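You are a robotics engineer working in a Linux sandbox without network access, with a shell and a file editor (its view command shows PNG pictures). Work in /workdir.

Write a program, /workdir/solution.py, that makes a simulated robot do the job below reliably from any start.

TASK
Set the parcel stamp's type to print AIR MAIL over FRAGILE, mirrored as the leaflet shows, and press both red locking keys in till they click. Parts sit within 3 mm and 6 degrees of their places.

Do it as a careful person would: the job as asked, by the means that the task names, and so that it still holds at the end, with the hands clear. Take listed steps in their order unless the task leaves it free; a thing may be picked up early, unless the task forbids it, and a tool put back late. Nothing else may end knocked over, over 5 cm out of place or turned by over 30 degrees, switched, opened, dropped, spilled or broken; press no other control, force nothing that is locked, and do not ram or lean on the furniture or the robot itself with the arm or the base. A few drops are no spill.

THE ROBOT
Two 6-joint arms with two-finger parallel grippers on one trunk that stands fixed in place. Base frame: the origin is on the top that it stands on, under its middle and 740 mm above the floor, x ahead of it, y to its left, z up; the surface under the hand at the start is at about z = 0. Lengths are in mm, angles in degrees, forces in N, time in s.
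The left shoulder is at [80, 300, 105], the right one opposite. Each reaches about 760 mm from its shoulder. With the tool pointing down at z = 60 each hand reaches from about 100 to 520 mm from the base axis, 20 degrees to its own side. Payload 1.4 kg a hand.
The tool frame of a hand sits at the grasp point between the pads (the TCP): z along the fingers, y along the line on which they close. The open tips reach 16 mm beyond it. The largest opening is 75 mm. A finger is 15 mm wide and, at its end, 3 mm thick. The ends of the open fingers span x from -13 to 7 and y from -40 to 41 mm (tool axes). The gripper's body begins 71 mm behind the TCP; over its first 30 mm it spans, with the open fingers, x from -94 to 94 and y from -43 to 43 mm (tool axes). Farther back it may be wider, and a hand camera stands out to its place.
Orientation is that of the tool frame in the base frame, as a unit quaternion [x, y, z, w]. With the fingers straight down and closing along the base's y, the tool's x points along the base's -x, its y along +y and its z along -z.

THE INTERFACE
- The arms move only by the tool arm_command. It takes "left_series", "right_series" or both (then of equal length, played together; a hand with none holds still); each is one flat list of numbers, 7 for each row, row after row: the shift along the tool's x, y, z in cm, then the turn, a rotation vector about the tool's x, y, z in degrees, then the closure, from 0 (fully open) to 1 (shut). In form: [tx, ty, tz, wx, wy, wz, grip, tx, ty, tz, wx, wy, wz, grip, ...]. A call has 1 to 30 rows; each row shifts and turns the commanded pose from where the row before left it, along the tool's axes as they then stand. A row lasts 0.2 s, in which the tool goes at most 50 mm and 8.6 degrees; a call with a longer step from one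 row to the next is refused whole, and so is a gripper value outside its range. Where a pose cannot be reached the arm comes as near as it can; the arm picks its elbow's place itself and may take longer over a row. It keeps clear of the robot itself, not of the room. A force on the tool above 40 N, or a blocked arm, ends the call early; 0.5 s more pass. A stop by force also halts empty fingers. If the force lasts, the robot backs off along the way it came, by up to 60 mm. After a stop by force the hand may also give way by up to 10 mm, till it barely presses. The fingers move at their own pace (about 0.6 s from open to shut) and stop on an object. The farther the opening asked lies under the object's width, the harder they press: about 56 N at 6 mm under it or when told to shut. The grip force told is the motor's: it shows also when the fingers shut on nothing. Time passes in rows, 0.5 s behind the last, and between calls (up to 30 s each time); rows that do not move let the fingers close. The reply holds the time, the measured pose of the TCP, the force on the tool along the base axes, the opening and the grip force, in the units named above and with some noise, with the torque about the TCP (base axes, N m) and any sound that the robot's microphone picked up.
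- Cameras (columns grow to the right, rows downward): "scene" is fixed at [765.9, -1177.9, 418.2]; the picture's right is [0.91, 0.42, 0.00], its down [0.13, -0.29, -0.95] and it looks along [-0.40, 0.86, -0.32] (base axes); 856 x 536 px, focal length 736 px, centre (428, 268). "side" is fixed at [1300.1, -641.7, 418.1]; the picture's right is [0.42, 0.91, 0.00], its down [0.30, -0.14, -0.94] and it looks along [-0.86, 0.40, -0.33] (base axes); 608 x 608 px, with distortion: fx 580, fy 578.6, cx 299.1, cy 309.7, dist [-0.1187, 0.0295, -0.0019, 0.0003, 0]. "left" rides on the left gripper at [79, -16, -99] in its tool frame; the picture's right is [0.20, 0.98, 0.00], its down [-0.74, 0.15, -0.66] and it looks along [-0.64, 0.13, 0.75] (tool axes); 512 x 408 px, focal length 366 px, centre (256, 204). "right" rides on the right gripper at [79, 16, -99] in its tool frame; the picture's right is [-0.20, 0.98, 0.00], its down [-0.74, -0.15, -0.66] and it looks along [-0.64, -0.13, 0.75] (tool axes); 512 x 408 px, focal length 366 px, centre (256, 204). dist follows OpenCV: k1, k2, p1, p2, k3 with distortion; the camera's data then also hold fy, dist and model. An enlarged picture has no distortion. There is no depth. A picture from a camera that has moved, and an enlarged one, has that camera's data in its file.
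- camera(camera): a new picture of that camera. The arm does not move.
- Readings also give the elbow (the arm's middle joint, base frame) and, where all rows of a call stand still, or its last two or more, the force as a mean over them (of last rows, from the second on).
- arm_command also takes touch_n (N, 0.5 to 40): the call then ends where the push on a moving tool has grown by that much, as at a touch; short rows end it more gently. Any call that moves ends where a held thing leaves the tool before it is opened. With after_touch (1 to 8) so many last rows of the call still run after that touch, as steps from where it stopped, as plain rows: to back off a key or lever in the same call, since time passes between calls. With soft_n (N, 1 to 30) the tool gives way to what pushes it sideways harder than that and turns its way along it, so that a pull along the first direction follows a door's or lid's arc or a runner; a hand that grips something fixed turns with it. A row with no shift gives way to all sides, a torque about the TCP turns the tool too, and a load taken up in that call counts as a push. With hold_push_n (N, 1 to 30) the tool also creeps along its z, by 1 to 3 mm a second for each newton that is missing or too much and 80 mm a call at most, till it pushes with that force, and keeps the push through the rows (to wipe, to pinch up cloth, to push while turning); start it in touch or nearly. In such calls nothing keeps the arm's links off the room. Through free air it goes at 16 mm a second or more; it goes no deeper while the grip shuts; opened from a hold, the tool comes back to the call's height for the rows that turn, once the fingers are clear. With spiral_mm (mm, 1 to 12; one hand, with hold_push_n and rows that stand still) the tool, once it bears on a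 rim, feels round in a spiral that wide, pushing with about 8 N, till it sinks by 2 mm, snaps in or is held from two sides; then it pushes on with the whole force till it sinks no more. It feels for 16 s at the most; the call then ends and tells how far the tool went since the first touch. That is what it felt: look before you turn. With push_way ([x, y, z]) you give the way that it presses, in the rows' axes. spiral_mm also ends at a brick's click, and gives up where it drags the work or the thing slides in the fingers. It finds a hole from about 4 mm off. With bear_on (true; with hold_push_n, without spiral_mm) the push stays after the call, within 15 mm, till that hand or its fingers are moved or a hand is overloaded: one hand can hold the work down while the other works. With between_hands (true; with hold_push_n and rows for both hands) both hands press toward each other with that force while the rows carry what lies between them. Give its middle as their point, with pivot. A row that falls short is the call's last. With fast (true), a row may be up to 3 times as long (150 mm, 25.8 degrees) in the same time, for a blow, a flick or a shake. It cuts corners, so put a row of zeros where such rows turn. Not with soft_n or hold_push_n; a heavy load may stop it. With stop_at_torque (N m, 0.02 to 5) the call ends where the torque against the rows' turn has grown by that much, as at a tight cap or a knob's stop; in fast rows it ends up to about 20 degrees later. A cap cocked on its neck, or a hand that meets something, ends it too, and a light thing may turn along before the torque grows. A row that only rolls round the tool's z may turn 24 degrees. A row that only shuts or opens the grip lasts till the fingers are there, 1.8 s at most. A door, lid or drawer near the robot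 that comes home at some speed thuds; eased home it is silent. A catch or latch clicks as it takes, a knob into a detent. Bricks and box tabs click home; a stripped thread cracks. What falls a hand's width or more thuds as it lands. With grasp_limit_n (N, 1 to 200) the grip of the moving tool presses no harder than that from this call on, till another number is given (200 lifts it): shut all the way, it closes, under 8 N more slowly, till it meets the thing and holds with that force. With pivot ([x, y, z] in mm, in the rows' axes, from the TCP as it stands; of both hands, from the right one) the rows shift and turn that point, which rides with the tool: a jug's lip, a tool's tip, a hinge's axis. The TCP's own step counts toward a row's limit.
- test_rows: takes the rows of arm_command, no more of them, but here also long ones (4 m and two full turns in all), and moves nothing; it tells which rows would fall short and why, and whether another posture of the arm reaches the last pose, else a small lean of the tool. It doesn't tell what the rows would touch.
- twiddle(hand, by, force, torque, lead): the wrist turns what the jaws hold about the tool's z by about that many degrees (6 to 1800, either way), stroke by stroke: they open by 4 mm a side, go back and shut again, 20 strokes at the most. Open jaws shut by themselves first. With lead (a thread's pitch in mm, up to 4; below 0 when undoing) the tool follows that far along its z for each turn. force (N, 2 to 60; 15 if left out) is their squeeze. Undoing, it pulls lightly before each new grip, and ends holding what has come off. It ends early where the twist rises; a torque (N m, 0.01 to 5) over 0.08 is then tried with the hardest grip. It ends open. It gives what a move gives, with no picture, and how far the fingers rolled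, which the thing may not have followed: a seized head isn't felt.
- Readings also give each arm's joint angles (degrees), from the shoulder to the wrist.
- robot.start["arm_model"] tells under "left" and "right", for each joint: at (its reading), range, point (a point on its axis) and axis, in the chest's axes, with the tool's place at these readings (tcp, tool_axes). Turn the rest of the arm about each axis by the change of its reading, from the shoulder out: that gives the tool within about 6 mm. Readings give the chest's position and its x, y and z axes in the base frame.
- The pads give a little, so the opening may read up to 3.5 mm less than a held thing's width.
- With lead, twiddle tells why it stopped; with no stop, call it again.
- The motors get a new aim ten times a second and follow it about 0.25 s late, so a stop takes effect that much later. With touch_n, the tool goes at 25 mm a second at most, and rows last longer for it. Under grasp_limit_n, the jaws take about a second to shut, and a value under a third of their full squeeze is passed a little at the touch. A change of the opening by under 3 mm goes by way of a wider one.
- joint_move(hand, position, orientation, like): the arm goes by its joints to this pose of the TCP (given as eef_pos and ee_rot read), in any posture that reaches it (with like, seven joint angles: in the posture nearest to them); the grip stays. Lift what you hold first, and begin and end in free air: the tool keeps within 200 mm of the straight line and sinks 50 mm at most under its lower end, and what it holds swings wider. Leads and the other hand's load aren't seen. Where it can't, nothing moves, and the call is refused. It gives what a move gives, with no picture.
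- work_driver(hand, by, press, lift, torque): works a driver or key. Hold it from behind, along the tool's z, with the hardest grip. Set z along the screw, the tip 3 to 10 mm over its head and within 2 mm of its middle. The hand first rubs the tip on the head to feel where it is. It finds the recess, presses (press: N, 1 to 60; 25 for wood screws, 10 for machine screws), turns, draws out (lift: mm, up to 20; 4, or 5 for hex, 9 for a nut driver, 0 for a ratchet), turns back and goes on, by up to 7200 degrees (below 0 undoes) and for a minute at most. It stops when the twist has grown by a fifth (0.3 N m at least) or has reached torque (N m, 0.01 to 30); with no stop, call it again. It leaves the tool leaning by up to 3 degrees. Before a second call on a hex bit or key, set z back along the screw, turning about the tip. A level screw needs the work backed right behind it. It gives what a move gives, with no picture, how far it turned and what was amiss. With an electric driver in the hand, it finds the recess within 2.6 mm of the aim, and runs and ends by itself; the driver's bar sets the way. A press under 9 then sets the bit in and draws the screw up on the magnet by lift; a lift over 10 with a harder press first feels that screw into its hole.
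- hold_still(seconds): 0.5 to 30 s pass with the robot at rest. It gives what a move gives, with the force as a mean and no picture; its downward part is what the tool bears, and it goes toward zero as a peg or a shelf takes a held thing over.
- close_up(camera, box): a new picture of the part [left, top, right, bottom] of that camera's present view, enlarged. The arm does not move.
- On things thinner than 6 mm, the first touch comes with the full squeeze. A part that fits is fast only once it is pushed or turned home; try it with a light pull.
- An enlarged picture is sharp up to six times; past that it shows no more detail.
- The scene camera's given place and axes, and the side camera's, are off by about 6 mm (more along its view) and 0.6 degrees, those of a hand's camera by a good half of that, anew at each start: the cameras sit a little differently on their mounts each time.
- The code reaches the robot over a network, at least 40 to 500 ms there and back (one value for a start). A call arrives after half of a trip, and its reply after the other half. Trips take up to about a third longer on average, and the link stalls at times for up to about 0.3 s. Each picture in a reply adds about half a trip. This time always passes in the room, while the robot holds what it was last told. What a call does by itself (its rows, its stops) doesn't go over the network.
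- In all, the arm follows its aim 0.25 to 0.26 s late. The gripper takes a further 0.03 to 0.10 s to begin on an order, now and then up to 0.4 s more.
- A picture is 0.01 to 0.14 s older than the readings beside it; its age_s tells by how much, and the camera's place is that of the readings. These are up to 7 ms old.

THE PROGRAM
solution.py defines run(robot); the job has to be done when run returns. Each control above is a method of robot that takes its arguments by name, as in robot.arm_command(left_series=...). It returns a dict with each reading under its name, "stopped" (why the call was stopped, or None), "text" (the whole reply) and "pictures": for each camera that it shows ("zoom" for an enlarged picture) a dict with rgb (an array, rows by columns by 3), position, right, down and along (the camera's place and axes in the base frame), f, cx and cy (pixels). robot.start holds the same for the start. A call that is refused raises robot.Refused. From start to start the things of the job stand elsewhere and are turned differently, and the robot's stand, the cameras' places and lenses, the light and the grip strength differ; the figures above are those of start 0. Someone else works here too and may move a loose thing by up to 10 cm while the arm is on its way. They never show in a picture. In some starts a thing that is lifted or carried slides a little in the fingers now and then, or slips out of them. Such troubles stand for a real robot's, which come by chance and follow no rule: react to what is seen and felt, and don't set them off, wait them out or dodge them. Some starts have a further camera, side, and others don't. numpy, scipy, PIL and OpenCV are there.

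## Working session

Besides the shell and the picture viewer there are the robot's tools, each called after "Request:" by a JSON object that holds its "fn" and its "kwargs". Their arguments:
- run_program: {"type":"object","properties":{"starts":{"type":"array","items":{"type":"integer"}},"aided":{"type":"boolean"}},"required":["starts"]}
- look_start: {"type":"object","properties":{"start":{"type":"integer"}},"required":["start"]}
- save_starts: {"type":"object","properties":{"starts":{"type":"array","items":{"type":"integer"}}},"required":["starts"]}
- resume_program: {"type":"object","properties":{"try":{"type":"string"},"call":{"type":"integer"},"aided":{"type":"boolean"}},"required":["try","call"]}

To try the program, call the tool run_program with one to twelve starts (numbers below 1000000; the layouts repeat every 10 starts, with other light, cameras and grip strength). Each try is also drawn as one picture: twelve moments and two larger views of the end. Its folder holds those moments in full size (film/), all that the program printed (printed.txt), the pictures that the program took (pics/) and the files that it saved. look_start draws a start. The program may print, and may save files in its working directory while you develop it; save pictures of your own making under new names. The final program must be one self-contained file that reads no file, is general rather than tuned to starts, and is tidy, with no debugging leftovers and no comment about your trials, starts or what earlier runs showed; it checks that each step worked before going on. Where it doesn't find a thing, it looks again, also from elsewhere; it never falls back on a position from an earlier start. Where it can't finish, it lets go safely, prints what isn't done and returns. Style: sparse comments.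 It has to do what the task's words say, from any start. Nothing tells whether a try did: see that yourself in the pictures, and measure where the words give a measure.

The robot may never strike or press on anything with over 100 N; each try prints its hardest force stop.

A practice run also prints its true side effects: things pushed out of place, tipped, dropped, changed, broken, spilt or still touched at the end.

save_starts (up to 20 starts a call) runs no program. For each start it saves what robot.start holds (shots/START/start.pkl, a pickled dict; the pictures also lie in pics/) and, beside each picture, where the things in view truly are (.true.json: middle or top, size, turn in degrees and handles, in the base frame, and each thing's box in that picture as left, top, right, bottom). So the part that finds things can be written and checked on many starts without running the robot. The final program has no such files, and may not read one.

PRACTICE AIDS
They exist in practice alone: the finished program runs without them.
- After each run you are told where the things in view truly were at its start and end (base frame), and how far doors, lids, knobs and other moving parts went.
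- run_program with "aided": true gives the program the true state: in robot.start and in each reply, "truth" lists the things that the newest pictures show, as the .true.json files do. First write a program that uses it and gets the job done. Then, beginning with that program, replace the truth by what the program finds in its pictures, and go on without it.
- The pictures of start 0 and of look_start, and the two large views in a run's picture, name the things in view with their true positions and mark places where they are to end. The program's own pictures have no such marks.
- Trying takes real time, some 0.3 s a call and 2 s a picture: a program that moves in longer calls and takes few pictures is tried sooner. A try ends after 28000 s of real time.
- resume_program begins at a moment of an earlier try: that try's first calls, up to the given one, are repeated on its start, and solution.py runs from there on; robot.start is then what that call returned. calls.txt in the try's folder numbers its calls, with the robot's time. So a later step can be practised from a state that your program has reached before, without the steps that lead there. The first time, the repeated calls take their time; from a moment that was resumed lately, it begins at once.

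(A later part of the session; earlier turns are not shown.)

```bash
sed -n 2051,2349p /workdir/solution.py
```

```text
        for most in (20, 5, 5, 5, 5):
            missing = abs(distance) - way @ (arm.T - start)[:3, 3]
            if missing < .7 or lead() > MOST_LEAD or -way @ arm.force > HARDEST_PUSH:
                break
            if self.move(x=sign * min(missing + 1, most)):
                break
        if lead() > 5:
            self.move(x=sign * (4 - lead()))

    def press(self, T):
        """Lowers the part onto a place from just above the rails; gives the height at which it bears."""
        above = shift(z=CHANNEL_DEPTH + 4) @ T
        if self.held_at()[2, 3] < above[2, 3] - 2:
            self.move(z=self.tool_for(above)[2, 3] - self.arm.goal[2, 3], mm=6)
        self.steer(above, 2)
        self.slide(T[0, 3])
        self.steer(above, 3)
        self.steer(shift(z=-3) @ T, 1, mm=3)
        return self.held_at()[2, 3] + GIVE * max(0, self.arm.force[2])

    def seat(self, T, offsets):
        """Tries a place and others close by till the part goes down between the rails, then eases off."""
        arm, heights = self.arm, {}
        self.sink(self.held_at()[2, 3] - T[2, 3] - CHANNEL_DEPTH - 4)
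        for offset in offsets:
            height = heights[offset] = self.press(shift(*offset) @ T) - T[2, 3]
            lowest = min(heights, key=heights.get)
            if 5 < height - heights[lowest] < 10:
                height = self.press(shift(*lowest) @ T) - T[2, 3]
            below_a_rail = any(5 < other - height < 10 for other in heights.values())
            if height < 4.5 or below_a_rail:
                self.move(z=max(0, arm.T[2, 3] - arm.goal[2, 3] - 1))
                return
        raise Setback("the part does not go into the channel")

    def set_block(self, slot):
        """The block comes down well away from its neighbour, and slides up to it in the channel."""
        self.hover(shift(-13) @ slot, slot)
        self.seat(shift(-8.5) @ slot, [(0, y) for y in (0, -1.8, 1.8, -3.5, 3.5)])
        self.push(max(1, slot[0, 3] + 2.5 - self.held_at()[0, 3]))
        self.release(slot)

    def set_key(self, slot):
        """The key comes in from the side, and goes down along the last block."""
        self.tight = False
        self.hover(shift(-9) @ slot, shift(play_of(self.row) + .8) @ slot)
        self.seat(shift(play_of(self.row)) @ slot, [(0, 0), (2, 1.8), (2, -1.8), (3.5, 0), (-2, 0)])
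        self.push(min(-1, slot[0, 3] - 2 - self.held_at()[0, 3]))
        self.release(slot)

    def release(self, slot):
        """Lets go, and makes sure that the part stands in its place; if that does not show, a review will tell."""
        scene, part = self.scene, self.scene.held
        self.arm.jaws(RELEASE_OPENING)
        scene.held, part.T = None, slot
        self.lineup.append(part)
        for rise in (30, 15, 20):
            self.move(z=rise, mm=12)
            if self.arm.latched or self.stands(self.measure(slot), part):
                scene.stamp_in_doubt = False
                return
            self.arm.set_jaws(55)
        raise Setback("the part is not seen to stand in the channel")

    def come_over(self, ways, slot, opening, height):
        """Takes the empty hand to some height above the handiest of these poses; gives that pose."""
        scene, boxes, here = self.scene, self.scene.obstacles(), ik(self.arm.goal)

        def merit(T):
            ease = self.hand.ease([scene.stamp @ shift(z=z) @ T for z in (8, 30)], boxes, opening)
            cramped = self.arm.slack(scene.stamp @ T) < 7
            return ease and 6 + ease - 3 * cramped - abs(ik(scene.stamp @ T) - here).max() / 100

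        T = max(ways, key=merit)
        scene.travel(scene.stamp @ shift(z=30) @ T, opening)
        self.arm.line(scene.stamp @ shift(z=height + 5) @ T, 8)
        if not self.measure(slot):
            self.stamp = scene.stamp
        self.arm.settle(self.stamp @ shift(z=height) @ T)
        return T

    def draw(self, block, distance, offset=0):
        """Takes a set block by its sides and pushes it along the channel; False if the fingers do not find it."""
        arm, ways = self.arm, itertools.product((-1, 1), (10, 20))
        ways = [shift(offset) @ Grasp(block, np.array([0, side, 0]), pitch, 0, 3).T for side, pitch in ways]
        self.come_over(ways, block.T, RELEASE_OPENING, 14)
        self.sink(14)
        arm.jaws(0)
        gripped = abs(arm.opening - TYPE_SIZE[1]) < 3
        if gripped:
            self.push(distance)
        arm.jaws(RELEASE_OPENING)
        self.move(z=25, mm=12)
        return gripped

    def tighten(self):
        """Closes up the row, to make room for its key."""
        self.scene.stamp_in_doubt = True
        self.tight = self.draw(self.lineup[-1], 14, -5)
        if not self.tight:
            raise Setback("the last block is not in its place")
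        self.scene.stamp_in_doubt = False

    def justify(self):
        """Takes the row by a middle block and draws its second half up to the key, which shares out the play."""
        half, play = self.lineup[4:-1], play_of(self.row)
        if not self.draw(half[0], -play - 1):
            return False
        for block in half:
            block.T = shift(-play) @ block.T
        return True

    def review(self):
        """Finds the stamp again, how far the row in work still stands, and what lies loose on it."""
        scene, row = self.scene, self.lineup
        standing = set(row if self.arm.latched else ())
        for _ in range(4):
            view, self.stamp = scene.view_stamp()
            for part in row:
                if part not in standing and self.stands(self.arm.zoom(apply(self.stamp, part.place), 65), part):
                    standing.add(part)
            if len(standing) == len(row):
                break
        row[:] = itertools.takewhile(standing.__contains__, row)
        scene.observe(view, on_stamp=True)
        scene.stamp_in_doubt = False

    def lock(self, along):
        """Presses on the key with the shut fingertips; True if it has clicked and stays in."""
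        arm, key = self.arm, self.lineup[-1]
        heard, turns = arm.clicks, [rz(turn) @ DOWN @ ry(-pitch) for turn in range(0, 360, 30) for pitch in (20, 30)]
        self.come_over([pose(R, key.place + (along, 0, KEY_SIZE[2] / 2) - R @ (7, 0, 16)) for R in turns], key.T, 0, 7)
        above = arm.goal
        for _ in range(9):
            if arm.clicks > heard or arm.force[2] > HARDEST_PRESS or self.move(z=-2.5):
                break
        arm.line(shift(z=20) @ above, 8)
        return arm.latched


# ---------------------------------------------------------------- the job

class Unfinished(Exception):
    """The job cannot go on."""


class Job:
    def __init__(self, robot):
        self.arm = Arm(robot)
        self.scene = Scene(self.arm)
        self.troubles = Setback, robot.Refused, ValueError, cv2.error  # the last two come of fits to useless pictures
        self.hand = self.setter = None
        self.resurveys = 0

    def persist(self, step, tries):
        """Repeats a step till it reports success, and recovers from each setback."""
        troubled = False
        for _ in range(tries):
            try:
                if troubled:
                    self.recover()
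                troubled = False
                if step():
                    return True
            except self.troubles:
                troubled = True
        return False

    def recover(self):
        """Gets the hand clear and empty, and the stamp known again."""
        arm, scene = self.arm, self.scene
        if arm.T[2, 3] < 140:
            arm.line(shift(z=25) @ arm.T, 10)
        if scene.held:
            self.hand.feel_hold()
            self.hand.lay_aside(scene.stamp @ slot_of(0, 4))
        if scene.stamp_in_doubt:
            self.setter.review()

    def survey(self):
        scene = self.scene
        if not self.hand:
            scene.find_leaflet(scene.calibrate())
            self.hand = Hand(scene)
            self.setter = Setter(self.hand)
        while scene.search(3):
            pass
        return True

    def name_blank(self):
        """A block is the blank if it has no letter on any side, or none on top while all letters are found."""
        scene = self.scene
        known = [part.kind for part in scene.parts + scene.set_parts()]
        wanted = [kind for row in TEXT for kind in row if kind in STROKES]
        complete = all(known.count(kind) >= wanted.count(kind) for kind in wanted)
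        for part in sorted((part for part in scene.parts if part.kind is None), key=lambda part: -len(part.bare)):
            unseen = part.unseen_faces()
            if not len(unseen) or complete and unseen[0, 2] < .5 and len(part.bare) > 1:
                part.kind = BLANK
                part.face_toward(UP if len(unseen) else -part.T[:3, 2])  # if it was turned, it stood on that side
                return True
        return False

    def find(self, kind):
        """The part to pick next: a stray on the stamp, one of a kind, or a block to turn over for its letter."""
        scene = self.scene
        for _ in range(50):
            strays = [part for part in scene.parts if scene.on_stamp(part.place)]
            if strays:
                return min(strays, key=lambda part: 300 * part.setbacks + part.place @ scene.stamp[:3, 0])
            alike = [part for part in scene.parts if part.kind == kind]
            if alike:
                return min(alike, key=lambda part: 300 * part.setbacks + norm(part.place - scene.stamp[:3, 3]))
            unread = [part for part in scene.parts if part.kind is None and kind != KEY]
            unread.sort(key=lambda part: (part.setbacks, norm(part.place - self.arm.T[:3, 3])))
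            if any(scene.inspect(part) for part in unread) or kind == BLANK and self.name_blank() or scene.search(.3):
                continue
            for part in unread:
                if len(part.unseen_faces()) and part.setbacks < 3:
                    part.face_toward(part.unseen_faces()[0])
                    return part
            if self.resurveys == 3:
                raise Unfinished(f"no {kind} is to be found")
            self.resurveys += 1
            scene.unseen[:] = True
            self.setter.review()
        raise Setback("the search goes on too long")

    def step(self, count):
        """One pick toward the next place in the row; True once the row holds so many parts."""
        scene, setter, index = self.scene, self.setter, len(self.setter.lineup)
        if index == count:
            return True
        kind, slot = TEXT[setter.row][index], slot_of(setter.row, index)
        part = self.find(kind)
        if len(setter.lineup) < index or part.setbacks and scene.examine(part) and part not in scene.parts:
            return False
        if kind == KEY and not setter.tight and not scene.on_stamp(part.place):
            setter.tighten()
        part.setbacks += 1
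        part.looks = 0
        if self.hand.fetch(part, scene.stamp @ slot):
            with self.hand.attempt(scene.stamp @ slot @ inv(part.T)):
                (setter.set_key if kind == KEY else setter.set_block)(slot)
        part.setbacks -= 1
        return len(setter.lineup) == count

    def lock_row(self):
        self.persist(lambda: any(map(self.setter.lock, (-.5, 2, -3))), 3)

    def loose_keys(self):
        return max(0, len(TEXT) - self.arm.clicks + self.arm.pops)

    def work(self):
        self.arm.park_left()
        self.arm.line(polar(0, 300, 170, 5))
        if not self.persist(self.survey, 4):
            raise Unfinished("the stamp cannot be found")
        for row, text in enumerate(TEXT):
            self.setter.row, self.arm.latched = row, False
            for count, kind in enumerate(text, 1):
                if not self.persist(lambda: self.step(count), 30):
                    raise Unfinished(f"the {kind} of row {row + 1} cannot be set")
            if not self.persist(self.setter.justify, 3):
                print(f"Row {row + 1} is not evened out.")
            self.lock_row()
        for row in range(len(TEXT)):
            if self.loose_keys():
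                self.setter.row, self.arm.latched = row, False
                self.lock_row()

    def withdraw(self):
        """Puts down what the hand holds, and takes it away from the stamp."""
        self.scene.stamp_in_doubt = False
        if self.scene.held:
            self.recover()
        boxes = self.scene.obstacles()
        rests = [polar(azimuth, 320, 190, 22) for azimuth in (-35, -10, 15, -60)]
        rests += [shift(z=rise) @ self.arm.goal for rise in (70, 50, 30)]
        return any(self.scene.roomy(T, boxes) and self.scene.reaches(T) for T in rests)

    def report(self):
        for row, text in enumerate(TEXT):
            missing = text[len(self.scene.rows[row]):]
            if missing:
                print(f"Row {row + 1} still lacks: {', '.join(missing)}.")
        if self.loose_keys():
            print(f"Keys that have not clicked home: {self.loose_keys()}.")


def run(robot):
    job = Job(robot)
    try:
        job.work()
    except Unfinished as reason:
        print(f"Not done: {reason}.")
    if not job.persist(job.withdraw, 4):
        print("The hand is not withdrawn.")
    job.report()
```

Request:
{"fn": "run_program", "kwargs": {"starts": [130,131,132,133,134,135,136,137,138,139], "aided": false}}

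```text
start 130: the program ran to its end; ended at 1514 s after 1292 calls; force stops 0; side effects: none; picture: runs/054_start130/film.png
truly, at the start (base frame, mm): letter a type block middle [100.0, -38.0, 12.0], turned -82.0 degrees; letter a type block middle [325.0, 181.0, 12.0], turned 74.0 degrees; letter i type block middle [236.0, -297.0, 12.0], turned 5.0 degrees; letter i type block middle [384.0, -64.0, 12.0], turned 125.0 degrees; letter i type block middle [363.0, -385.0, 12.0], turned 8.0 degrees; letter r type block middle [736.0, -264.0, 12.0], turned -28.0 degrees; letter r type block middle [354.0, -463.0, 12.0], turned 149.0 degrees; blank type block middle [416.0, -588.0, 11.0], turned -126.0 degrees; letter m type block middle [330.0, -331.0, 12.0], turned 155.0 degrees; letter l type block middle [457.0, -196.0, 12.0], turned -30.0 degrees; letter l type block middle [612.0, -231.0, 12.0], turned -49.0 degrees; letter f type block middle [64.0, -161.0, 12.0], turned -7.0 degrees; letter g type block middle [65.0, -82.0, 12.0], turned -13.0 degrees; letter e type block middle [142.0, 84.0, 12.0], turned -81.0 degrees; locking key middle [508.0, -342.0, 10.0], turned -2.0 degrees; locking key middle [741.0, -504.0, 10.0], turned -115.0 degrees
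truly, at the end (base frame, mm): letter a type block middle [387.0, -224.0, 80.0], turned -45.0 degrees; letter a type block middle [389.0, -281.0, 80.0], turned -45.0 degrees; letter a type block middle [444.0, -282.0, 80.0], turned -45.0 degrees; letter i type block middle [376.0, -213.0, 80.0], turned -45.0 degrees; letter i type block middle [365.0, -258.0, 80.0], turned -43.0 degrees; letter i type block middle [433.0, -271.0, 80.0], turned -45.0 degrees; letter r type block middle [400.0, -293.0, 80.0], turned -45.0 degrees; letter r type block middle [421.0, -259.0, 80.0], turned -45.0 degrees; blank type block middle [409.0, -247.0, 79.0], turned -45.0 degrees; letter m type block middle [398.0, -235.0, 80.0], turned -45.0 degrees; letter l type block middle [364.0, -201.0, 80.0], turned -45.0 degrees; letter l type block middle [353.0, -246.0, 80.0], turned -45.0 degrees; letter f type block middle [411.0, -304.0, 80.0], turned -45.0 degrees; letter g type block middle [377.0, -270.0, 80.0], turned -46.0 degrees; letter e type block middle [342.0, -234.0, 80.0], turned -45.0 degrees; locking key middle [353.0, -191.0, 78.0], turned -45.0 degrees

start 131: the program ran to its end; ended at 1768 s after 1210 calls; force stops 0; side effects: none; picture: runs/054_start131/film.png
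truly, at the start (base frame, mm): letter a type block middle [233.0, 146.0, 12.0], turned -30.0 degrees; letter a type block middle [373.0, -110.0, 12.0], turned 35.0 degrees; letter a type block middle [190.0, -348.0, 12.0], turned 138.0 degrees; letter i type block middle [307.0, -130.0, 12.0], turned 113.0 degrees; letter i type block middle [66.0, -88.0, 12.0], turned -75.0 degrees; letter i type block middle [275.0, -288.0, 12.0], turned -112.0 degrees; letter r type block middle [384.0, -473.0, 12.0], turned -6.0 degrees; letter r type block middle [470.0, -241.0, 12.0], turned -114.0 degrees; blank type block middle [423.0, -437.0, 11.0], turned -64.0 degrees; letter m type block middle [557.0, -299.0, 12.0], turned 178.0 degrees; letter l type block middle [719.0, -268.0, 12.0], turned -13.0 degrees; letter l type block middle [574.0, -237.0, 12.0], turned 107.0 degrees; letter f type block middle [497.0, -131.0, 12.0], turned -9.0 degrees; letter g type block middle [423.0, -157.0, 12.0], turned -164.0 degrees; letter e type block middle [393.0, -64.0, 12.0], turned -85.0 degrees; locking key middle [497.0, -370.0, 10.0], turned -104.0 degrees
truly, at the end (base frame, mm): letter a type block middle [388.0, -281.0, 80.0], turned -45.0 degrees; letter a type block middle [445.0, -282.0, 80.0], turned -45.0 degrees; letter a type block middle [387.0, -224.0, 80.0], turned -45.0 degrees; letter i type block middle [376.0, -213.0, 80.0], turned -45.0 degrees; letter i type block middle [365.0, -258.0, 80.0], turned 134.0 degrees; letter i type block middle [433.0, -271.0, 80.0], turned 135.0 degrees; letter r type block middle [400.0, -292.0, 80.0], turned -45.0 degrees; letter r type block middle [422.0, -260.0, 80.0], turned -45.0 degrees; blank type block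 middle [411.0, -248.0, 79.0], turned -45.0 degrees; letter m type block middle [398.0, -236.0, 80.0], turned -45.0 degrees; letter l type block middle [353.0, -246.0, 80.0], turned -46.0 degrees; letter l type block middle [364.0, -202.0, 80.0], turned -45.0 degrees; letter f type block middle [411.0, -304.0, 80.0], turned -45.0 degrees; letter g type block middle [377.0, -270.0, 80.0], turned -45.0 degrees; letter e type block middle [342.0, -234.0, 80.0], turned -46.0 degrees; locking key middle [353.0, -191.0, 78.0], turned 135.0 degrees

start 132: the program ran to its end; ended at 1328 s after 754 calls; force stops 0; side effects: none; picture: runs/054_start132/film.png
truly, at the start (base frame, mm): letter a type block middle [349.0, 30.0, 12.0], turned 157.0 degrees; letter a type block middle [334.0, -106.0, 12.0], turned 34.0 degrees; letter a type block middle [137.0, -168.0, 12.0], turned -65.0 degrees; letter i type block middle [267.0, -306.0, 12.0], turned -128.0 degrees; letter i type block middle [278.0, -172.0, 12.0], turned 158.0 degrees; letter i type block middle [364.0, -364.0, 12.0], turned 33.0 degrees; letter r type block middle [763.0, -520.0, 12.0], turned 51.0 degrees; letter r type block middle [428.0, -580.0, 12.0], turned -161.0 degrees; blank type block middle [369.0, -578.0, 11.0], turned -72.0 degrees; letter m type block middle [589.0, -278.0, 12.0], turned -148.0 degrees; letter l type block middle [312.0, -397.0, 12.0], turned 35.0 degrees; letter l type block middle [545.0, -291.0, 12.0], turned -41.0 degrees; letter f type block middle [463.0, -92.0, 12.0], turned -50.0 degrees; letter g type block middle [473.0, -187.0, 12.0], turned -91.0 degrees; letter e type block middle [128.0, 12.0, 12.0], turned -47.0 degrees;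 locking key middle [494.0, -360.0, 10.0], turned -108.0 degrees
truly, at the end (base frame, mm): letter a type block middle [349.0, 30.0, 12.0], turned 157.0 degrees; letter a type block middle [445.0, -282.0, 80.0], turned -45.0 degrees; letter a type block middle [387.0, -224.0, 80.0], turned -45.0 degrees; letter i type block middle [267.0, -306.0, 12.0], turned -128.0 degrees; letter i type block middle [376.0, -213.0, 80.0], turned 135.0 degrees; letter i type block middle [434.0, -271.0, 80.0], turned -45.0 degrees; letter r type block middle [772.0, -522.0, 12.0], turned 55.0 degrees; letter r type block middle [422.0, -259.0, 80.0], turned -45.0 degrees; blank type block middle [409.0, -247.0, 79.0], turned -45.0 degrees; letter m type block middle [398.0, -235.0, 80.0], turned -45.0 degrees; letter l type block middle [312.0, -397.0, 12.0], turned 35.0 degrees; letter l type block middle [364.0, -201.0, 80.0], turned -45.0 degrees; letter f type block middle [412.0, -304.0, 80.0], turned -45.0 degrees; letter g type block middle [473.0, -187.0, 12.0], turned -91.0 degrees; letter e type block middle [128.0, 12.0, 12.0], turned -47.0 degrees; locking key middle [354.0, -191.0, 78.0], turned 135.0 degrees
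Not done: the R of row 2 cannot be set.
Row 2 still lacks: R, A, G, I, L, E, key.
Keys that have not clicked home: 1.

start 133: the program ran to its end; ended at 1570 s after 1201 calls; force stops 0; side effects: none; picture: runs/054_start133/film.png
truly, at the start (base frame, mm): letter a type block middle [284.0, -174.0, 12.0], turned -60.0 degrees; letter a type block middle [230.0, -187.0, 12.0], turned -129.0 degrees; letter a type block middle [352.0, -179.0, 12.0], turned -128.0 degrees; letter i type block middle [165.0, -451.0, 12.0], turned 31.0 degrees; letter i type block middle [220.0, 13.0, 12.0], turned -70.0 degrees; letter i type block middle [130.0, 58.0, 12.0], turned -124.0 degrees; letter r type block middle [662.0, -556.0, 12.0], turned 134.0 degrees; letter r type block middle [339.0, -627.0, 12.0], turned -105.0 degrees; blank type block middle [213.0, -396.0, 11.0], turned -75.0 degrees; letter m type block middle [349.0, -473.0, 12.0], turned 29.0 degrees; letter l type block middle [483.0, -290.0, 12.0], turned 83.0 degrees; letter l type block middle [387.0, -244.0, 12.0], turned 130.0 degrees; letter f type block middle [290.0, 3.0, 12.0], turned -21.0 degrees; letter g type block middle [254.0, -39.0, 12.0], turned -142.0 degrees; letter e type block middle [321.0, -108.0, 12.0], turned 76.0 degrees; locking key middle [395.0, -575.0, 10.0], turned -69.0 degrees
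truly, at the end (base frame, mm): letter a type block middle [316.0, -295.0, 80.0], turned -45.0 degrees; letter a type block middle [318.0, -352.0, 80.0], turned -45.0 degrees; letter a type block middle [373.0, -353.0, 80.0], turned -45.0 degrees; letter i type block middle [362.0, -342.0, 80.0], turned 135.0 degrees; letter i type block middle [305.0, -284.0, 80.0], turned 135.0 degrees; letter i type block middle [294.0, -328.0, 80.0], turned 135.0 degrees; letter r type block middle [329.0, -363.0, 80.0], turned -45.0 degrees; letter r type block middle [351.0, -331.0, 80.0], turned -46.0 degrees; blank type block middle [339.0, -318.0, 79.0], turned -45.0 degrees; letter m type block middle [327.0, -306.0, 80.0], turned -45.0 degrees; letter l type block middle [283.0, -317.0, 80.0], turned -45.0 degrees; letter l type block middle [293.0, -272.0, 80.0], turned -45.0 degrees; letter f type block middle [340.0, -375.0, 80.0], turned -45.0 degrees; letter g type block middle [306.0, -341.0, 80.0], turned -46.0 degrees; letter e type block middle [271.0, -305.0, 80.0], turned -45.0 degrees; locking key middle [261.0, -295.0, 78.0], turned -45.0 degrees

start 134: the program ran to its end; ended at 1389 s after 1274 calls; force stops 0; side effects: none; picture: runs/054_start134/film.png
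truly, at the start (base frame, mm): letter a type block middle [498.0, -216.0, 12.0], turned -64.0 degrees; letter a type block middle [438.0, -171.0, 12.0], turned 53.0 degrees; letter a type block middle [553.0, -229.0, 12.0], turned 66.0 degrees; letter i type block middle [260.0, -195.0, 12.0], turned 177.0 degrees; letter i type block middle [179.0, -217.0, 12.0], turned -110.0 degrees; letter i type block middle [110.0, -216.0, 12.0], turned -132.0 degrees; letter r type block middle [534.0, -371.0, 12.0], turned 110.0 degrees; letter r type block middle [329.0, -327.0, 12.0], turned -49.0 degrees; blank type block middle [784.0, -253.0, 11.0], turned -161.0 degrees; letter m type block middle [461.0, -495.0, 12.0], turned -28.0 degrees; letter l type block middle [314.0, -131.0, 12.0], turned 163.0 degrees; letter l type block middle [547.0, -290.0, 12.0], turned -179.0 degrees; letter f type block middle [139.0, 69.0, 12.0], turned -7.0 degrees; letter g type block middle [498.0, -90.0, 12.0], turned 147.0 degrees; letter e type block middle [210.0, -297.0, 12.0], turned 179.0 degrees; locking key middle [756.0, -370.0, 10.0], turned 81.0 degrees
truly, at the end (base frame, mm): letter a type block middle [444.0, -282.0, 80.0], turned -45.0 degrees; letter a type block middle [389.0, -281.0, 80.0], turned -45.0 degrees; letter a type block middle [387.0, -224.0, 80.0], turned -45.0 degrees; letter i type block middle [433.0, -271.0, 80.0], turned 135.0 degrees; letter i type block middle [375.0, -213.0, 80.0], turned -45.0 degrees; letter i type block middle [365.0, -257.0, 80.0], turned 135.0 degrees; letter r type block middle [400.0, -292.0, 80.0], turned -45.0 degrees; letter r type block middle [422.0, -259.0, 80.0], turned -45.0 degrees; blank type block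 middle [409.0, -247.0, 79.0], turned -45.0 degrees; letter m type block middle [398.0, -236.0, 80.0], turned -45.0 degrees; letter l type block middle [364.0, -201.0, 80.0], turned -45.0 degrees; letter l type block middle [353.0, -246.0, 80.0], turned -45.0 degrees; letter f type block middle [411.0, -304.0, 80.0], turned -45.0 degrees; letter g type block middle [376.0, -268.0, 80.0], turned -45.0 degrees; letter e type block middle [342.0, -235.0, 80.0], turned -45.0 degrees; locking key middle [331.0, -224.0, 78.0], turned -45.0 degrees

start 135: the program ran to its end; ended at 1558 s after 1253 calls; force stops 0; side effects: none; picture: runs/054_start135/film.png
truly, at the start (base frame, mm): letter a type block middle [346.0, -35.0, 12.0], turned 9.0 degrees; letter a type block middle [461.0, -182.0, 12.0], turned 28.0 degrees; letter a type block middle [254.0, -335.0, 12.0], turned -66.0 degrees; letter i type block middle [359.0, 42.0, 12.0], turned -74.0 degrees; letter i type block middle [272.0, 27.0, 12.0], turned -41.0 degrees; letter i type block middle [255.0, -253.0, 12.0], turned -10.0 degrees; letter r type block middle [497.0, -236.0, 12.0], turned 163.0 degrees; letter r type block middle [400.0, -464.0, 12.0], turned -103.0 degrees; blank type block middle [747.0, -307.0, 11.0], turned -46.0 degrees; letter m type block middle [505.0, -464.0, 8.0], turned -137.0 degrees; letter l type block middle [651.0, -584.0, 8.0], turned 102.0 degrees; letter l type block middle [611.0, -241.0, 12.0], turned 113.0 degrees; letter f type block middle [204.0, 94.0, 12.0], turned -129.0 degrees; letter g type block middle [224.0, -156.0, 10.0], turned -127.0 degrees; letter e type block middle [369.0, -81.0, 12.0], turned -82.0 degrees; locking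 key middle [535.0, -539.0, 10.0], turned -15.0 degrees
truly, at the end (base frame, mm): letter a type block middle [389.0, -281.0, 80.0], turned -45.0 degrees; letter a type block middle [444.0, -282.0, 80.0], turned -45.0 degrees; letter a type block middle [387.0, -224.0, 80.0], turned -45.0 degrees; letter i type block middle [375.0, -212.0, 80.0], turned 135.0 degrees; letter i type block middle [365.0, -257.0, 80.0], turned -45.0 degrees; letter i type block middle [433.0, -270.0, 80.0], turned -45.0 degrees; letter r type block middle [422.0, -259.0, 80.0], turned -45.0 degrees; letter r type block middle [400.0, -293.0, 80.0], turned -45.0 degrees; blank type block middle [409.0, -247.0, 79.0], turned -46.0 degrees; letter m type block middle [398.0, -235.0, 80.0], turned -45.0 degrees; letter l type block middle [364.0, -201.0, 80.0], turned -45.0 degrees; letter l type block middle [353.0, -246.0, 80.0], turned -45.0 degrees; letter f type block middle [411.0, -304.0, 80.0], turned -45.0 degrees; letter g type block middle [376.0, -268.0, 80.0], turned -45.0 degrees; letter e type block middle [342.0, -234.0, 80.0], turned -45.0 degrees; locking key middle [331.0, -224.0, 78.0], turned -45.0 degrees

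start 136: the program ran to its end; ended at 1307 s after 1267 calls; force stops 0; side effects: none; picture: runs/054_start136/film.png
truly, at the start (base frame, mm): letter a type block middle [474.0, -158.0, 12.0], turned 106.0 degrees; letter a type block middle [92.0, 90.0, 12.0], turned -106.0 degrees; letter a type block middle [129.0, -201.0, 12.0], turned -35.0 degrees; letter i type block middle [265.0, 62.0, 12.0], turned 43.0 degrees; letter i type block middle [263.0, -338.0, 12.0], turned -5.0 degrees; letter i type block middle [164.0, 29.0, 8.0], turned -58.0 degrees; letter r type block middle [543.0, -606.0, 12.0], turned 90.0 degrees; letter r type block middle [578.0, -371.0, 21.0], turned -3.0 degrees; blank type block middle [491.0, -553.0, 11.0], turned 119.0 degrees; letter m type block middle [580.0, -298.0, 12.0], turned -143.0 degrees; letter l type block middle [322.0, -356.0, 12.0], turned -7.0 degrees; letter l type block middle [696.0, -244.0, 12.0], turned -10.0 degrees; letter f type block middle [407.0, -128.0, 12.0], turned -135.0 degrees; letter g type block middle [360.0, -121.0, 12.0], turned 56.0 degrees; letter e type block middle [263.0, -263.0, 12.0], turned -154.0 degrees; locking key middle [363.0, -434.0, 10.0], turned -155.0 degrees
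truly, at the end (base frame, mm): letter a type block middle [387.0, -224.0, 80.0], turned -45.0 degrees; letter a type block middle [389.0, -281.0, 80.0], turned -45.0 degrees; letter a type block middle [445.0, -282.0, 80.0], turned -45.0 degrees; letter i type block middle [375.0, -213.0, 80.0], turned -45.0 degrees; letter i type block middle [433.0, -271.0, 80.0], turned -45.0 degrees; letter i type block middle [365.0, -257.0, 80.0], turned -45.0 degrees; letter r type block middle [422.0, -259.0, 80.0], turned -45.0 degrees; letter r type block middle [400.0, -292.0, 80.0], turned -45.0 degrees; blank type block middle [409.0, -247.0, 79.0], turned 135.0 degrees; letter m type block middle [398.0, -235.0, 80.0], turned -45.0 degrees; letter l type block middle [364.0, -201.0, 80.0], turned -45.0 degrees; letter l type block middle [353.0, -246.0, 80.0], turned -45.0 degrees; letter f type block middle [411.0, -304.0, 80.0], turned -45.0 degrees; letter g type block middle [376.0, -268.0, 80.0], turned -45.0 degrees; letter e type block middle [342.0, -235.0, 80.0], turned -45.0 degrees; locking key middle [353.0, -191.0, 78.0], turned 135.0 degrees

start 137: the program ran to its end; ended at 1304 s after 1010 calls; force stops 0; side effects: none; picture: runs/054_start137/film.png
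truly, at the start (base frame, mm): letter a type block middle [295.0, -121.0, 12.0], turned -149.0 degrees; letter a type block middle [261.0, -380.0, 12.0], turned -102.0 degrees; letter a type block middle [221.0, -310.0, 12.0], turned -49.0 degrees; letter i type block middle [123.0, 94.0, 12.0], turned -42.0 degrees; letter i type block middle [393.0, -105.0, 12.0], turned -28.0 degrees; letter i type block middle [44.0, -140.0, 12.0], turned 131.0 degrees; letter r type block middle [450.0, -316.0, 12.0], turned 12.0 degrees; letter r type block middle [533.0, -254.0, 12.0], turned -10.0 degrees; blank type block middle [618.0, -291.0, 11.0], turned -83.0 degrees; letter m type block middle [466.0, -132.0, 12.0], turned 143.0 degrees; letter l type block middle [358.0, -389.0, 12.0], turned 64.0 degrees; letter l type block middle [404.0, -186.0, 12.0], turned 89.0 degrees; letter f type block middle [366.0, -145.0, 12.0], turned -50.0 degrees; letter g type block middle [79.0, 62.0, 12.0], turned 134.0 degrees; letter e type block middle [47.0, -114.0, 10.0], turned -26.0 degrees; locking key middle [622.0, -608.0, 10.0], turned 3.0 degrees
truly, at the end (base frame, mm): letter a type block middle [316.0, -224.0, 80.0], turned -45.0 degrees; letter a type block middle [318.0, -281.0, 80.0], turned -45.0 degrees; letter a type block middle [374.0, -282.0, 80.0], turned -46.0 degrees; letter i type block middle [294.0, -257.0, 80.0], turned 135.0 degrees; letter i type block middle [362.0, -271.0, 80.0], turned -45.0 degrees; letter i type block middle [304.0, -213.0, 80.0], turned -45.0 degrees; letter r type block middle [351.0, -260.0, 80.0], turned -45.0 degrees; letter r type block middle [329.0, -293.0, 80.0], turned -45.0 degrees; blank type block middle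 [338.0, -247.0, 79.0], turned 135.0 degrees; letter m type block middle [327.0, -236.0, 80.0], turned -45.0 degrees; letter l type block middle [283.0, -246.0, 80.0], turned -45.0 degrees; letter l type block middle [293.0, -201.0, 80.0], turned -45.0 degrees; letter f type block middle [340.0, -304.0, 80.0], turned -45.0 degrees; letter g type block middle [305.0, -269.0, 80.0], turned -45.0 degrees; letter e type block middle [271.0, -234.0, 80.0], turned -45.0 degrees; locking key middle [261.0, -224.0, 78.0], turned -45.0 degrees

start 138: the program ran to its end; ended at 1176 s after 1052 calls; force stops 0; side effects: none; picture: runs/054_start138/film.png
truly, at the start (base frame, mm): letter a type block middle [415.0, -71.0, 12.0], turned -22.0 degrees; letter a type block middle [153.0, -152.0, 12.0], turned -106.0 degrees; letter a type block middle [318.0, -151.0, 12.0], turned -139.0 degrees; letter i type block middle [368.0, -201.0, 12.0], turned -166.0 degrees; letter i type block middle [497.0, 5.0, 12.0], turned -29.0 degrees; letter i type block middle [207.0, -164.0, 12.0], turned -138.0 degrees; letter r type block middle [320.0, -463.0, 12.0], turned -59.0 degrees; letter r type block middle [364.0, -406.0, 12.0], turned 76.0 degrees; blank type block middle [315.0, -198.0, 11.0], turned -89.0 degrees; letter m type block middle [369.0, -246.0, 12.0], turned -160.0 degrees; letter l type block middle [398.0, -368.0, 12.0], turned -172.0 degrees; letter l type block middle [202.0, -445.0, 12.0], turned -120.0 degrees; letter f type block middle [126.0, 95.0, 10.0], turned -102.0 degrees; letter g type block middle [467.0, -35.0, 12.0], turned 124.0 degrees; letter e type block middle [422.0, -16.0, 12.0], turned 137.0 degrees; locking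 key middle [87.0, -647.0, 10.0], turned -35.0 degrees
truly, at the end (base frame, mm): letter a type block middle [225.0, -325.0, 80.0], turned -90.0 degrees; letter a type block middle [264.0, -283.0, 80.0], turned -90.0 degrees; letter a type block middle [264.0, -365.0, 80.0], turned -90.0 degrees; letter i type block middle [264.0, -267.0, 80.0], turned -90.0 degrees; letter i type block middle [225.0, -291.0, 80.0], turned 90.0 degrees; letter i type block middle [264.0, -348.0, 80.0], turned -90.0 degrees; letter r type block middle [225.0, -341.0, 80.0], turned -90.0 degrees; letter r type block middle [264.0, -332.0, 80.0], turned -90.0 degrees; blank type block middle [264.0, -316.0, 79.0], turned 90.0 degrees; letter m type block middle [264.0, -299.0, 80.0], turned -90.0 degrees; letter l type block middle [225.0, -275.0, 80.0], turned -90.0 degrees; letter l type block middle [264.0, -251.0, 80.0], turned -90.0 degrees; letter f type block middle [225.0, -357.0, 80.0], turned -90.0 degrees; letter g type block middle [225.0, -307.0, 80.0], turned -90.0 degrees; letter e type block middle [225.0, -259.0, 80.0], turned -90.0 degrees; locking key middle [225.0, -244.0, 78.0], turned 90.0 degrees

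start 139: the program ran to its end; ended at 1105 s after 987 calls; force stops 0; side effects: none; picture: runs/054_start139/film.png
truly, at the start (base frame, mm): letter a type block middle [130.0, -19.0, 12.0], turned 118.0 degrees; letter a type block middle [145.0, -104.0, 12.0], turned -80.0 degrees; letter a type block middle [125.0, 140.0, 12.0], turned -94.0 degrees; letter i type block middle [259.0, -32.0, 12.0], turned -105.0 degrees; letter i type block middle [139.0, -186.0, 12.0], turned -10.0 degrees; letter i type block middle [346.0, -262.0, 12.0], turned 112.0 degrees; letter r type block middle [417.0, -172.0, 12.0], turned 118.0 degrees; letter r type block middle [409.0, -438.0, 12.0], turned -162.0 degrees; blank type block middle [272.0, -376.0, 11.0], turned -107.0 degrees; letter m type block middle [425.0, -276.0, 12.0], turned 177.0 degrees; letter l type block middle [377.0, -388.0, 12.0], turned 99.0 degrees; letter l type block middle [345.0, -302.0, 12.0], turned 123.0 degrees; letter f type block middle [255.0, 226.0, 12.0], turned 100.0 degrees; letter g type block middle [400.0, -214.0, 12.0], turned 54.0 degrees; letter e type block middle [333.0, -155.0, 12.0], turned -2.0 degrees; locking key middle [274.0, -552.0, 19.0], turned -27.0 degrees
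truly, at the end (base frame, mm): letter a type block middle [265.0, -264.0, 80.0], turned -90.0 degrees; letter a type block middle [265.0, -183.0, 80.0], turned -90.0 degrees; letter a type block middle [226.0, -225.0, 80.0], turned -90.0 degrees; letter i type block middle [226.0, -191.0, 80.0], turned -88.0 degrees; letter i type block middle [265.0, -248.0, 80.0], turned 90.0 degrees; letter i type block middle [265.0, -167.0, 80.0], turned -90.0 degrees; letter r type block middle [265.0, -232.0, 80.0], turned -90.0 degrees; letter r type block middle [226.0, -241.0, 80.0], turned -90.0 degrees; blank type block middle [265.0, -215.0, 79.0], turned 90.0 degrees; letter m type block middle [265.0, -199.0, 80.0], turned -90.0 degrees; letter l type block middle [226.0, -175.0, 80.0], turned -89.0 degrees; letter l type block middle [265.0, -151.0, 80.0], turned -90.0 degrees; letter f type block middle [226.0, -257.0, 80.0], turned -90.0 degrees; letter g type block middle [226.0, -209.0, 80.0], turned -90.0 degrees; letter e type block middle [226.0, -159.0, 80.0], turned -90.0 degrees; locking key middle [226.0, -144.0, 78.0], turned 90.0 degrees
```

View /workdir/runs/054_start132/film.png

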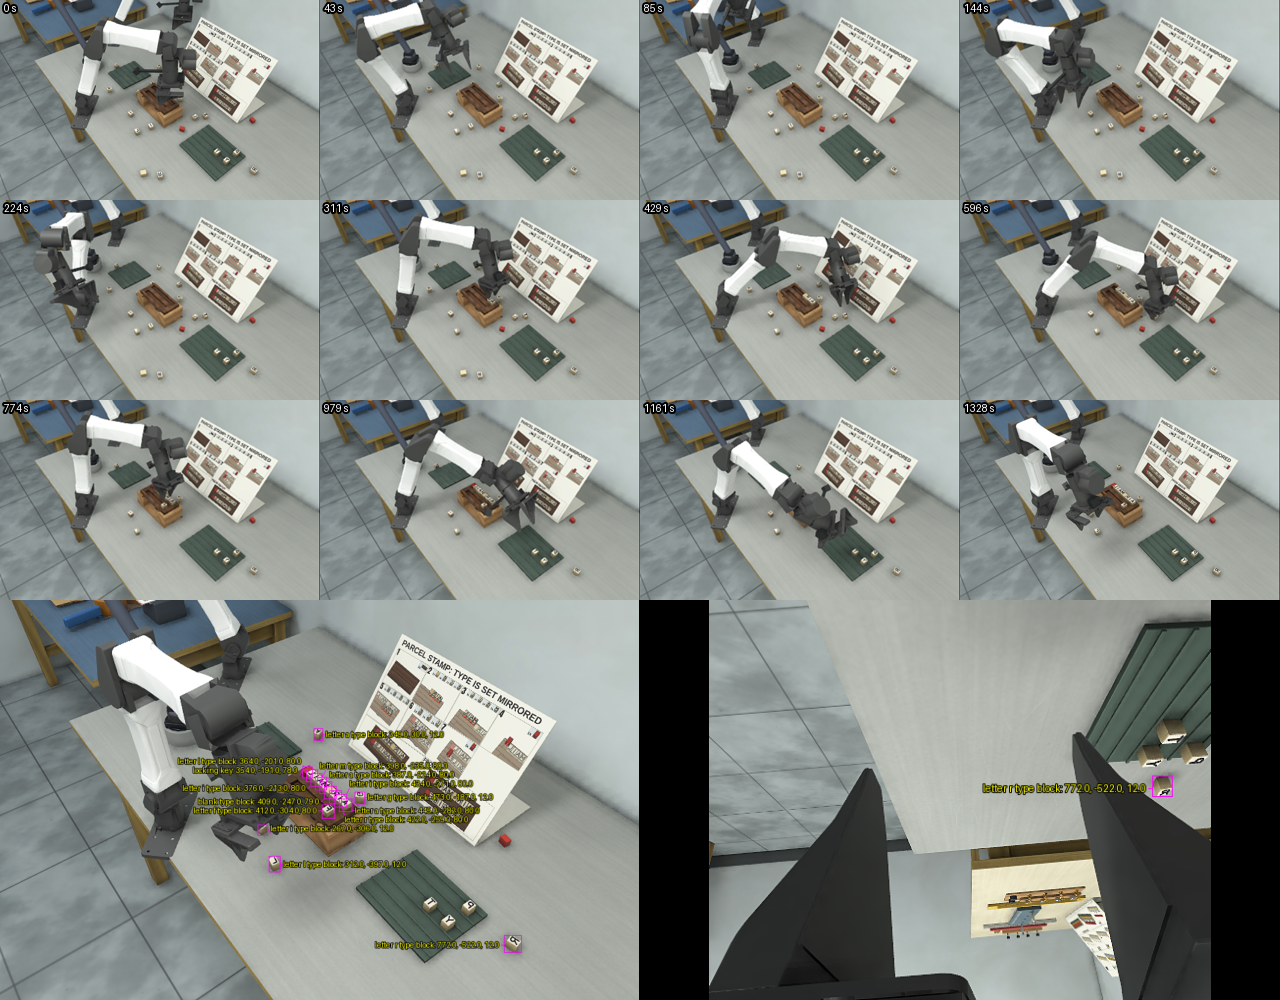

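View /workdir/runs/054_start136/film.png

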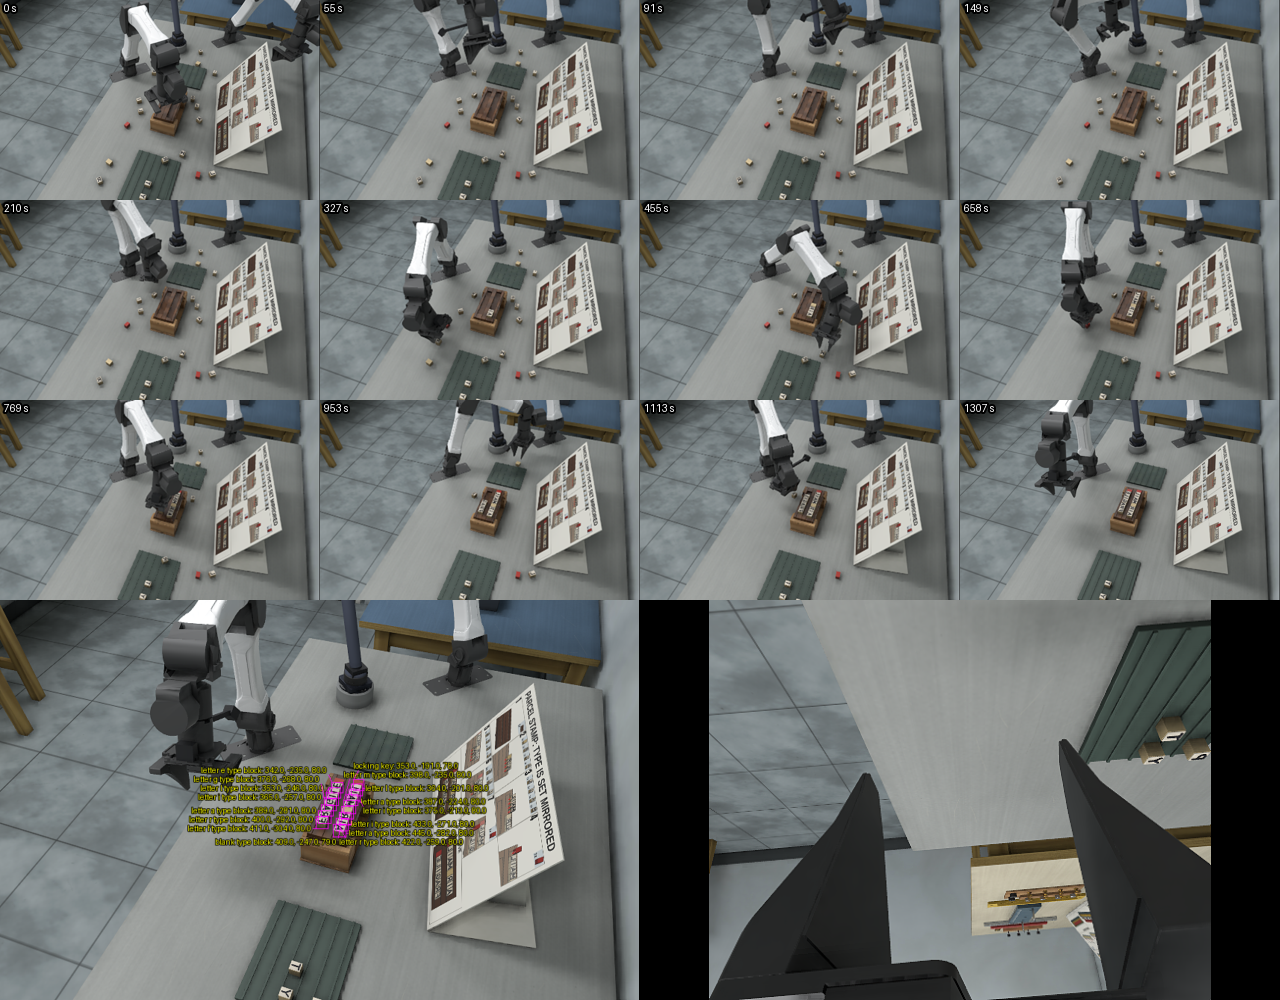

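```bash
cd /workdir; cp solution.py dev/final_054.py; ls runs/054_start132 | head; wc -l runs/054_start132/calls.txt; tail -130 runs/054_start132/calls.txt | cut -c1-150; cat dev/dbg.py | head -80
```

```text
calls.txt
film
film.png
pics
printed.txt
solution.py
754 runs/054_start132/calls.txt
625 741.6 s arm_command
626 742.7 s arm_command
627 743.8 s arm_command
628 745.1 s arm_command
629 746.1 s arm_command
630 747.3 s arm_command
631 748.4 s arm_command
632 750.2 s arm_command
633 751.3 s arm_command
634 753.2 s arm_command
635 754.2 s arm_command
636 755.3 s arm_command
637 756.8 s arm_command
638 756.9 s close_up
639 773.5 s arm_command
640 773.9 s test_rows
641 776.2 s arm_command
642 776.3 s close_up
643 791.3 s test_rows
644 791.5 s test_rows
645 793.8 s arm_command
646 796.4 s hold_still
647 796.6 s close_up
648 797.5 s camera
649 798.9 s test_rows
650 800.2 s arm_command
651 801.6 s arm_command
652 804.3 s hold_still
653 804.4 s close_up
654 806.2 s arm_command
655 809.7 s arm_command
656 811.0 s arm_command
657 812.5 s arm_command
658 813.8 s arm_command
659 816.1 s arm_command
660 822.8 s arm_command
661 828.7 s arm_command
662 830.5 s arm_command
663 831.2 s test_rows
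664 833.6 s arm_command
665 833.8 s close_up
666 834.9 s test_rows
667 836.7 s arm_command
668 836.9 s camera
669 837.1 s close_up
670 838.4 s close_up
671 853.1 s test_rows
672 854.8 s arm_command
673 854.9 s close_up
674 870.1 s test_rows
675 871.4 s arm_command
676 871.6 s close_up
677 886.5 s test_rows
678 887.8 s arm_command
679 887.9 s close_up
680 903.1 s test_rows
681 909.0 s arm_command
682 909.2 s close_up
683 924.3 s test_rows
684 926.1 s arm_command
685 926.3 s close_up
686 942.5 s test_rows
687 944.1 s arm_command
688 944.3 s close_up
689 959.8 s test_rows
690 961.5 s arm_command
691 961.6 s close_up
692 978.6 s arm_command
693 978.9 s test_rows
694 980.4 s arm_command
695 980.6 s close_up
696 996.6 s test_rows
697 998.1 s arm_command
698 998.2 s close_up
699 1014.0 s test_rows
700 1015.7 s arm_command
701 1015.9 s close_up
702 1031.8 s test_rows
703 1032.8 s arm_command
704 1033.0 s close_up
705 1049.0 s test_rows
706 1050.5 s arm_command
707 1050.7 s close_up
708 1066.8 s test_rows
709 1068.5 s arm_command
710 1068.7 s close_up
711 1084.0 s test_rows
712 1085.3 s arm_command
713 1085.4 s close_up
714 1102.3 s test_rows
715 1104.2 s arm_command
716 1104.4 s close_up
717 1120.2 s test_rows
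718 1121.9 s arm_command
719 1122.0 s close_up
720 1138.5 s arm_command
721 1138.9 s test_rows
722 1143.0 s arm_command
723 1143.2 s close_up
724 1158.3 s test_rows
725 1160.5 s arm_command
726 1160.7 s close_up
727 1175.8 s test_rows
728 1177.3 s arm_command
729 1177.4 s close_up
730 1193.6 s arm_command
731 1194.1 s test_rows
732 1195.8 s arm_command
733 1195.9 s close_up
734 1213.9 s test_rows
735 1215.2 s arm_command
736 1215.4 s close_up
737 1232.9 s test_rows
738 1234.2 s arm_command
739 1234.3 s close_up
740 1250.8 s test_rows
741 1252.1 s arm_command
742 1252.2 s close_up
743 1267.6 s test_rows
744 1269.0 s arm_command
745 1269.2 s close_up
746 1286.3 s arm_command
747 1286.8 s test_rows
748 1288.2 s arm_command
749 1288.4 s close_up
750 1307.5 s test_rows
751 1308.8 s arm_command
752 1308.9 s close_up
753 1325.0 s test_rows
754 1327.5 s arm_command


import pickle,time
NOTES=open('notes.txt','w')
class Dbg:
    LOG=[]; tag=None; t0=0; truth={}
def note(*a):
    print(f'[{len(Dbg.LOG)} c{Dbg.calls} {time.process_time()-Dbg.t0:.0f}s]',*[np.round(x,2) if isinstance(x,(np.ndarray,float,np.floating)) else x for x in a],file=NOTES,flush=True)
class Spy:
    def __init__(s,robot): s.r=robot; s.start=robot.start; s.Refused=robot.Refused; Dbg.calls=0; Dbg.t0=time.process_time()
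    def __getattr__(s,k):
        f=getattr(s.r,k)
        def g(**kw):
            Dbg.calls+=1; r=f(**kw)
            Dbg.text=r.get('text','')
            if k not in ('arm_command','hold_still') and 'heard' in Dbg.text: note('HEARD IN',k,re.findall('heard.*',Dbg.text))
            if r.get('truth'): Dbg.truth=r['truth']
            return r
        return g
_look=Arm.look
def _lk(s,box=None):
    v=_look(s,box); Dbg.LOG.append(dict(T=v.T,told=v.told,open=v.opening,tag=Dbg.tag,hand=v.hand,call=Dbg.calls)); return v
Arm.look=_lk
def pdesc(p):
    up=abs(p.T[2,:3]).argmax()
    return f"{p.kind}@{p.place.round().astype(int).tolist()} {'xyz'[up]}{'+' if p.T[2,up]>0 else '-'} yaw{heading(p.T[:,0 if up else 1]):.0f}"
def dump(sc,name='log.pkl'):
    arm=sc.arm
    pickle.dump(dict(log=Dbg.LOG,white=sc.white,stamp=sc.stamp,leaflet=sc.leaflet,x=arm.calibration.x,mount=arm.calibration.mount,trays=sc.trays,green=sc.green,unseen=sc.unseen,parts=[(p.kind,p.T,p.bare) for p in sc.parts]),open(name,'wb'))
import io,base64,zlib
class _P(pickle.Pickler):
    def persistent_id(s,o):
        if isinstance(o,Spy): return 'robot'
        if isinstance(o,type) and o.__name__=='Refused': return 'Refused'
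        if isinstance(o,type) and globals().get(o.__name__) is o and o.__module__==Spy.__module__: return o.__name__
        if isinstance(o,np.ndarray) and o.ndim==3 and o.shape[:2]==(408,512): return 'none'
def checkpoint(obj):
    f=io.BytesIO(); _P(f,4).dump((obj,Dbg.calls)); open(f'ck_{Dbg.calls:04d}.z','wb').write(zlib.compress(f.getvalue()))
def restore(robot):
    class U(pickle.Unpickler):
        def persistent_load(s,n): return robot if n=='robot' else robot.Refused if n=='Refused' else None if n=='none' else globals()[n]
    obj,Dbg.calls=U(io.BytesIO(zlib.decompress(base64.b64decode(STATE)))).load(); return obj
STATE=None
def watch(cls,name,fmt=None):
    f=getattr(cls,name)
    def g(s,*a,**k):
        try: r=f(s,*a,**k)
        except Setback as e: note('!',name,e); raise
        x=fmt(s,r,*a,**k) if fmt else [r]
        if x: note(name,*x)
        return r
    setattr(cls,name,g)
```

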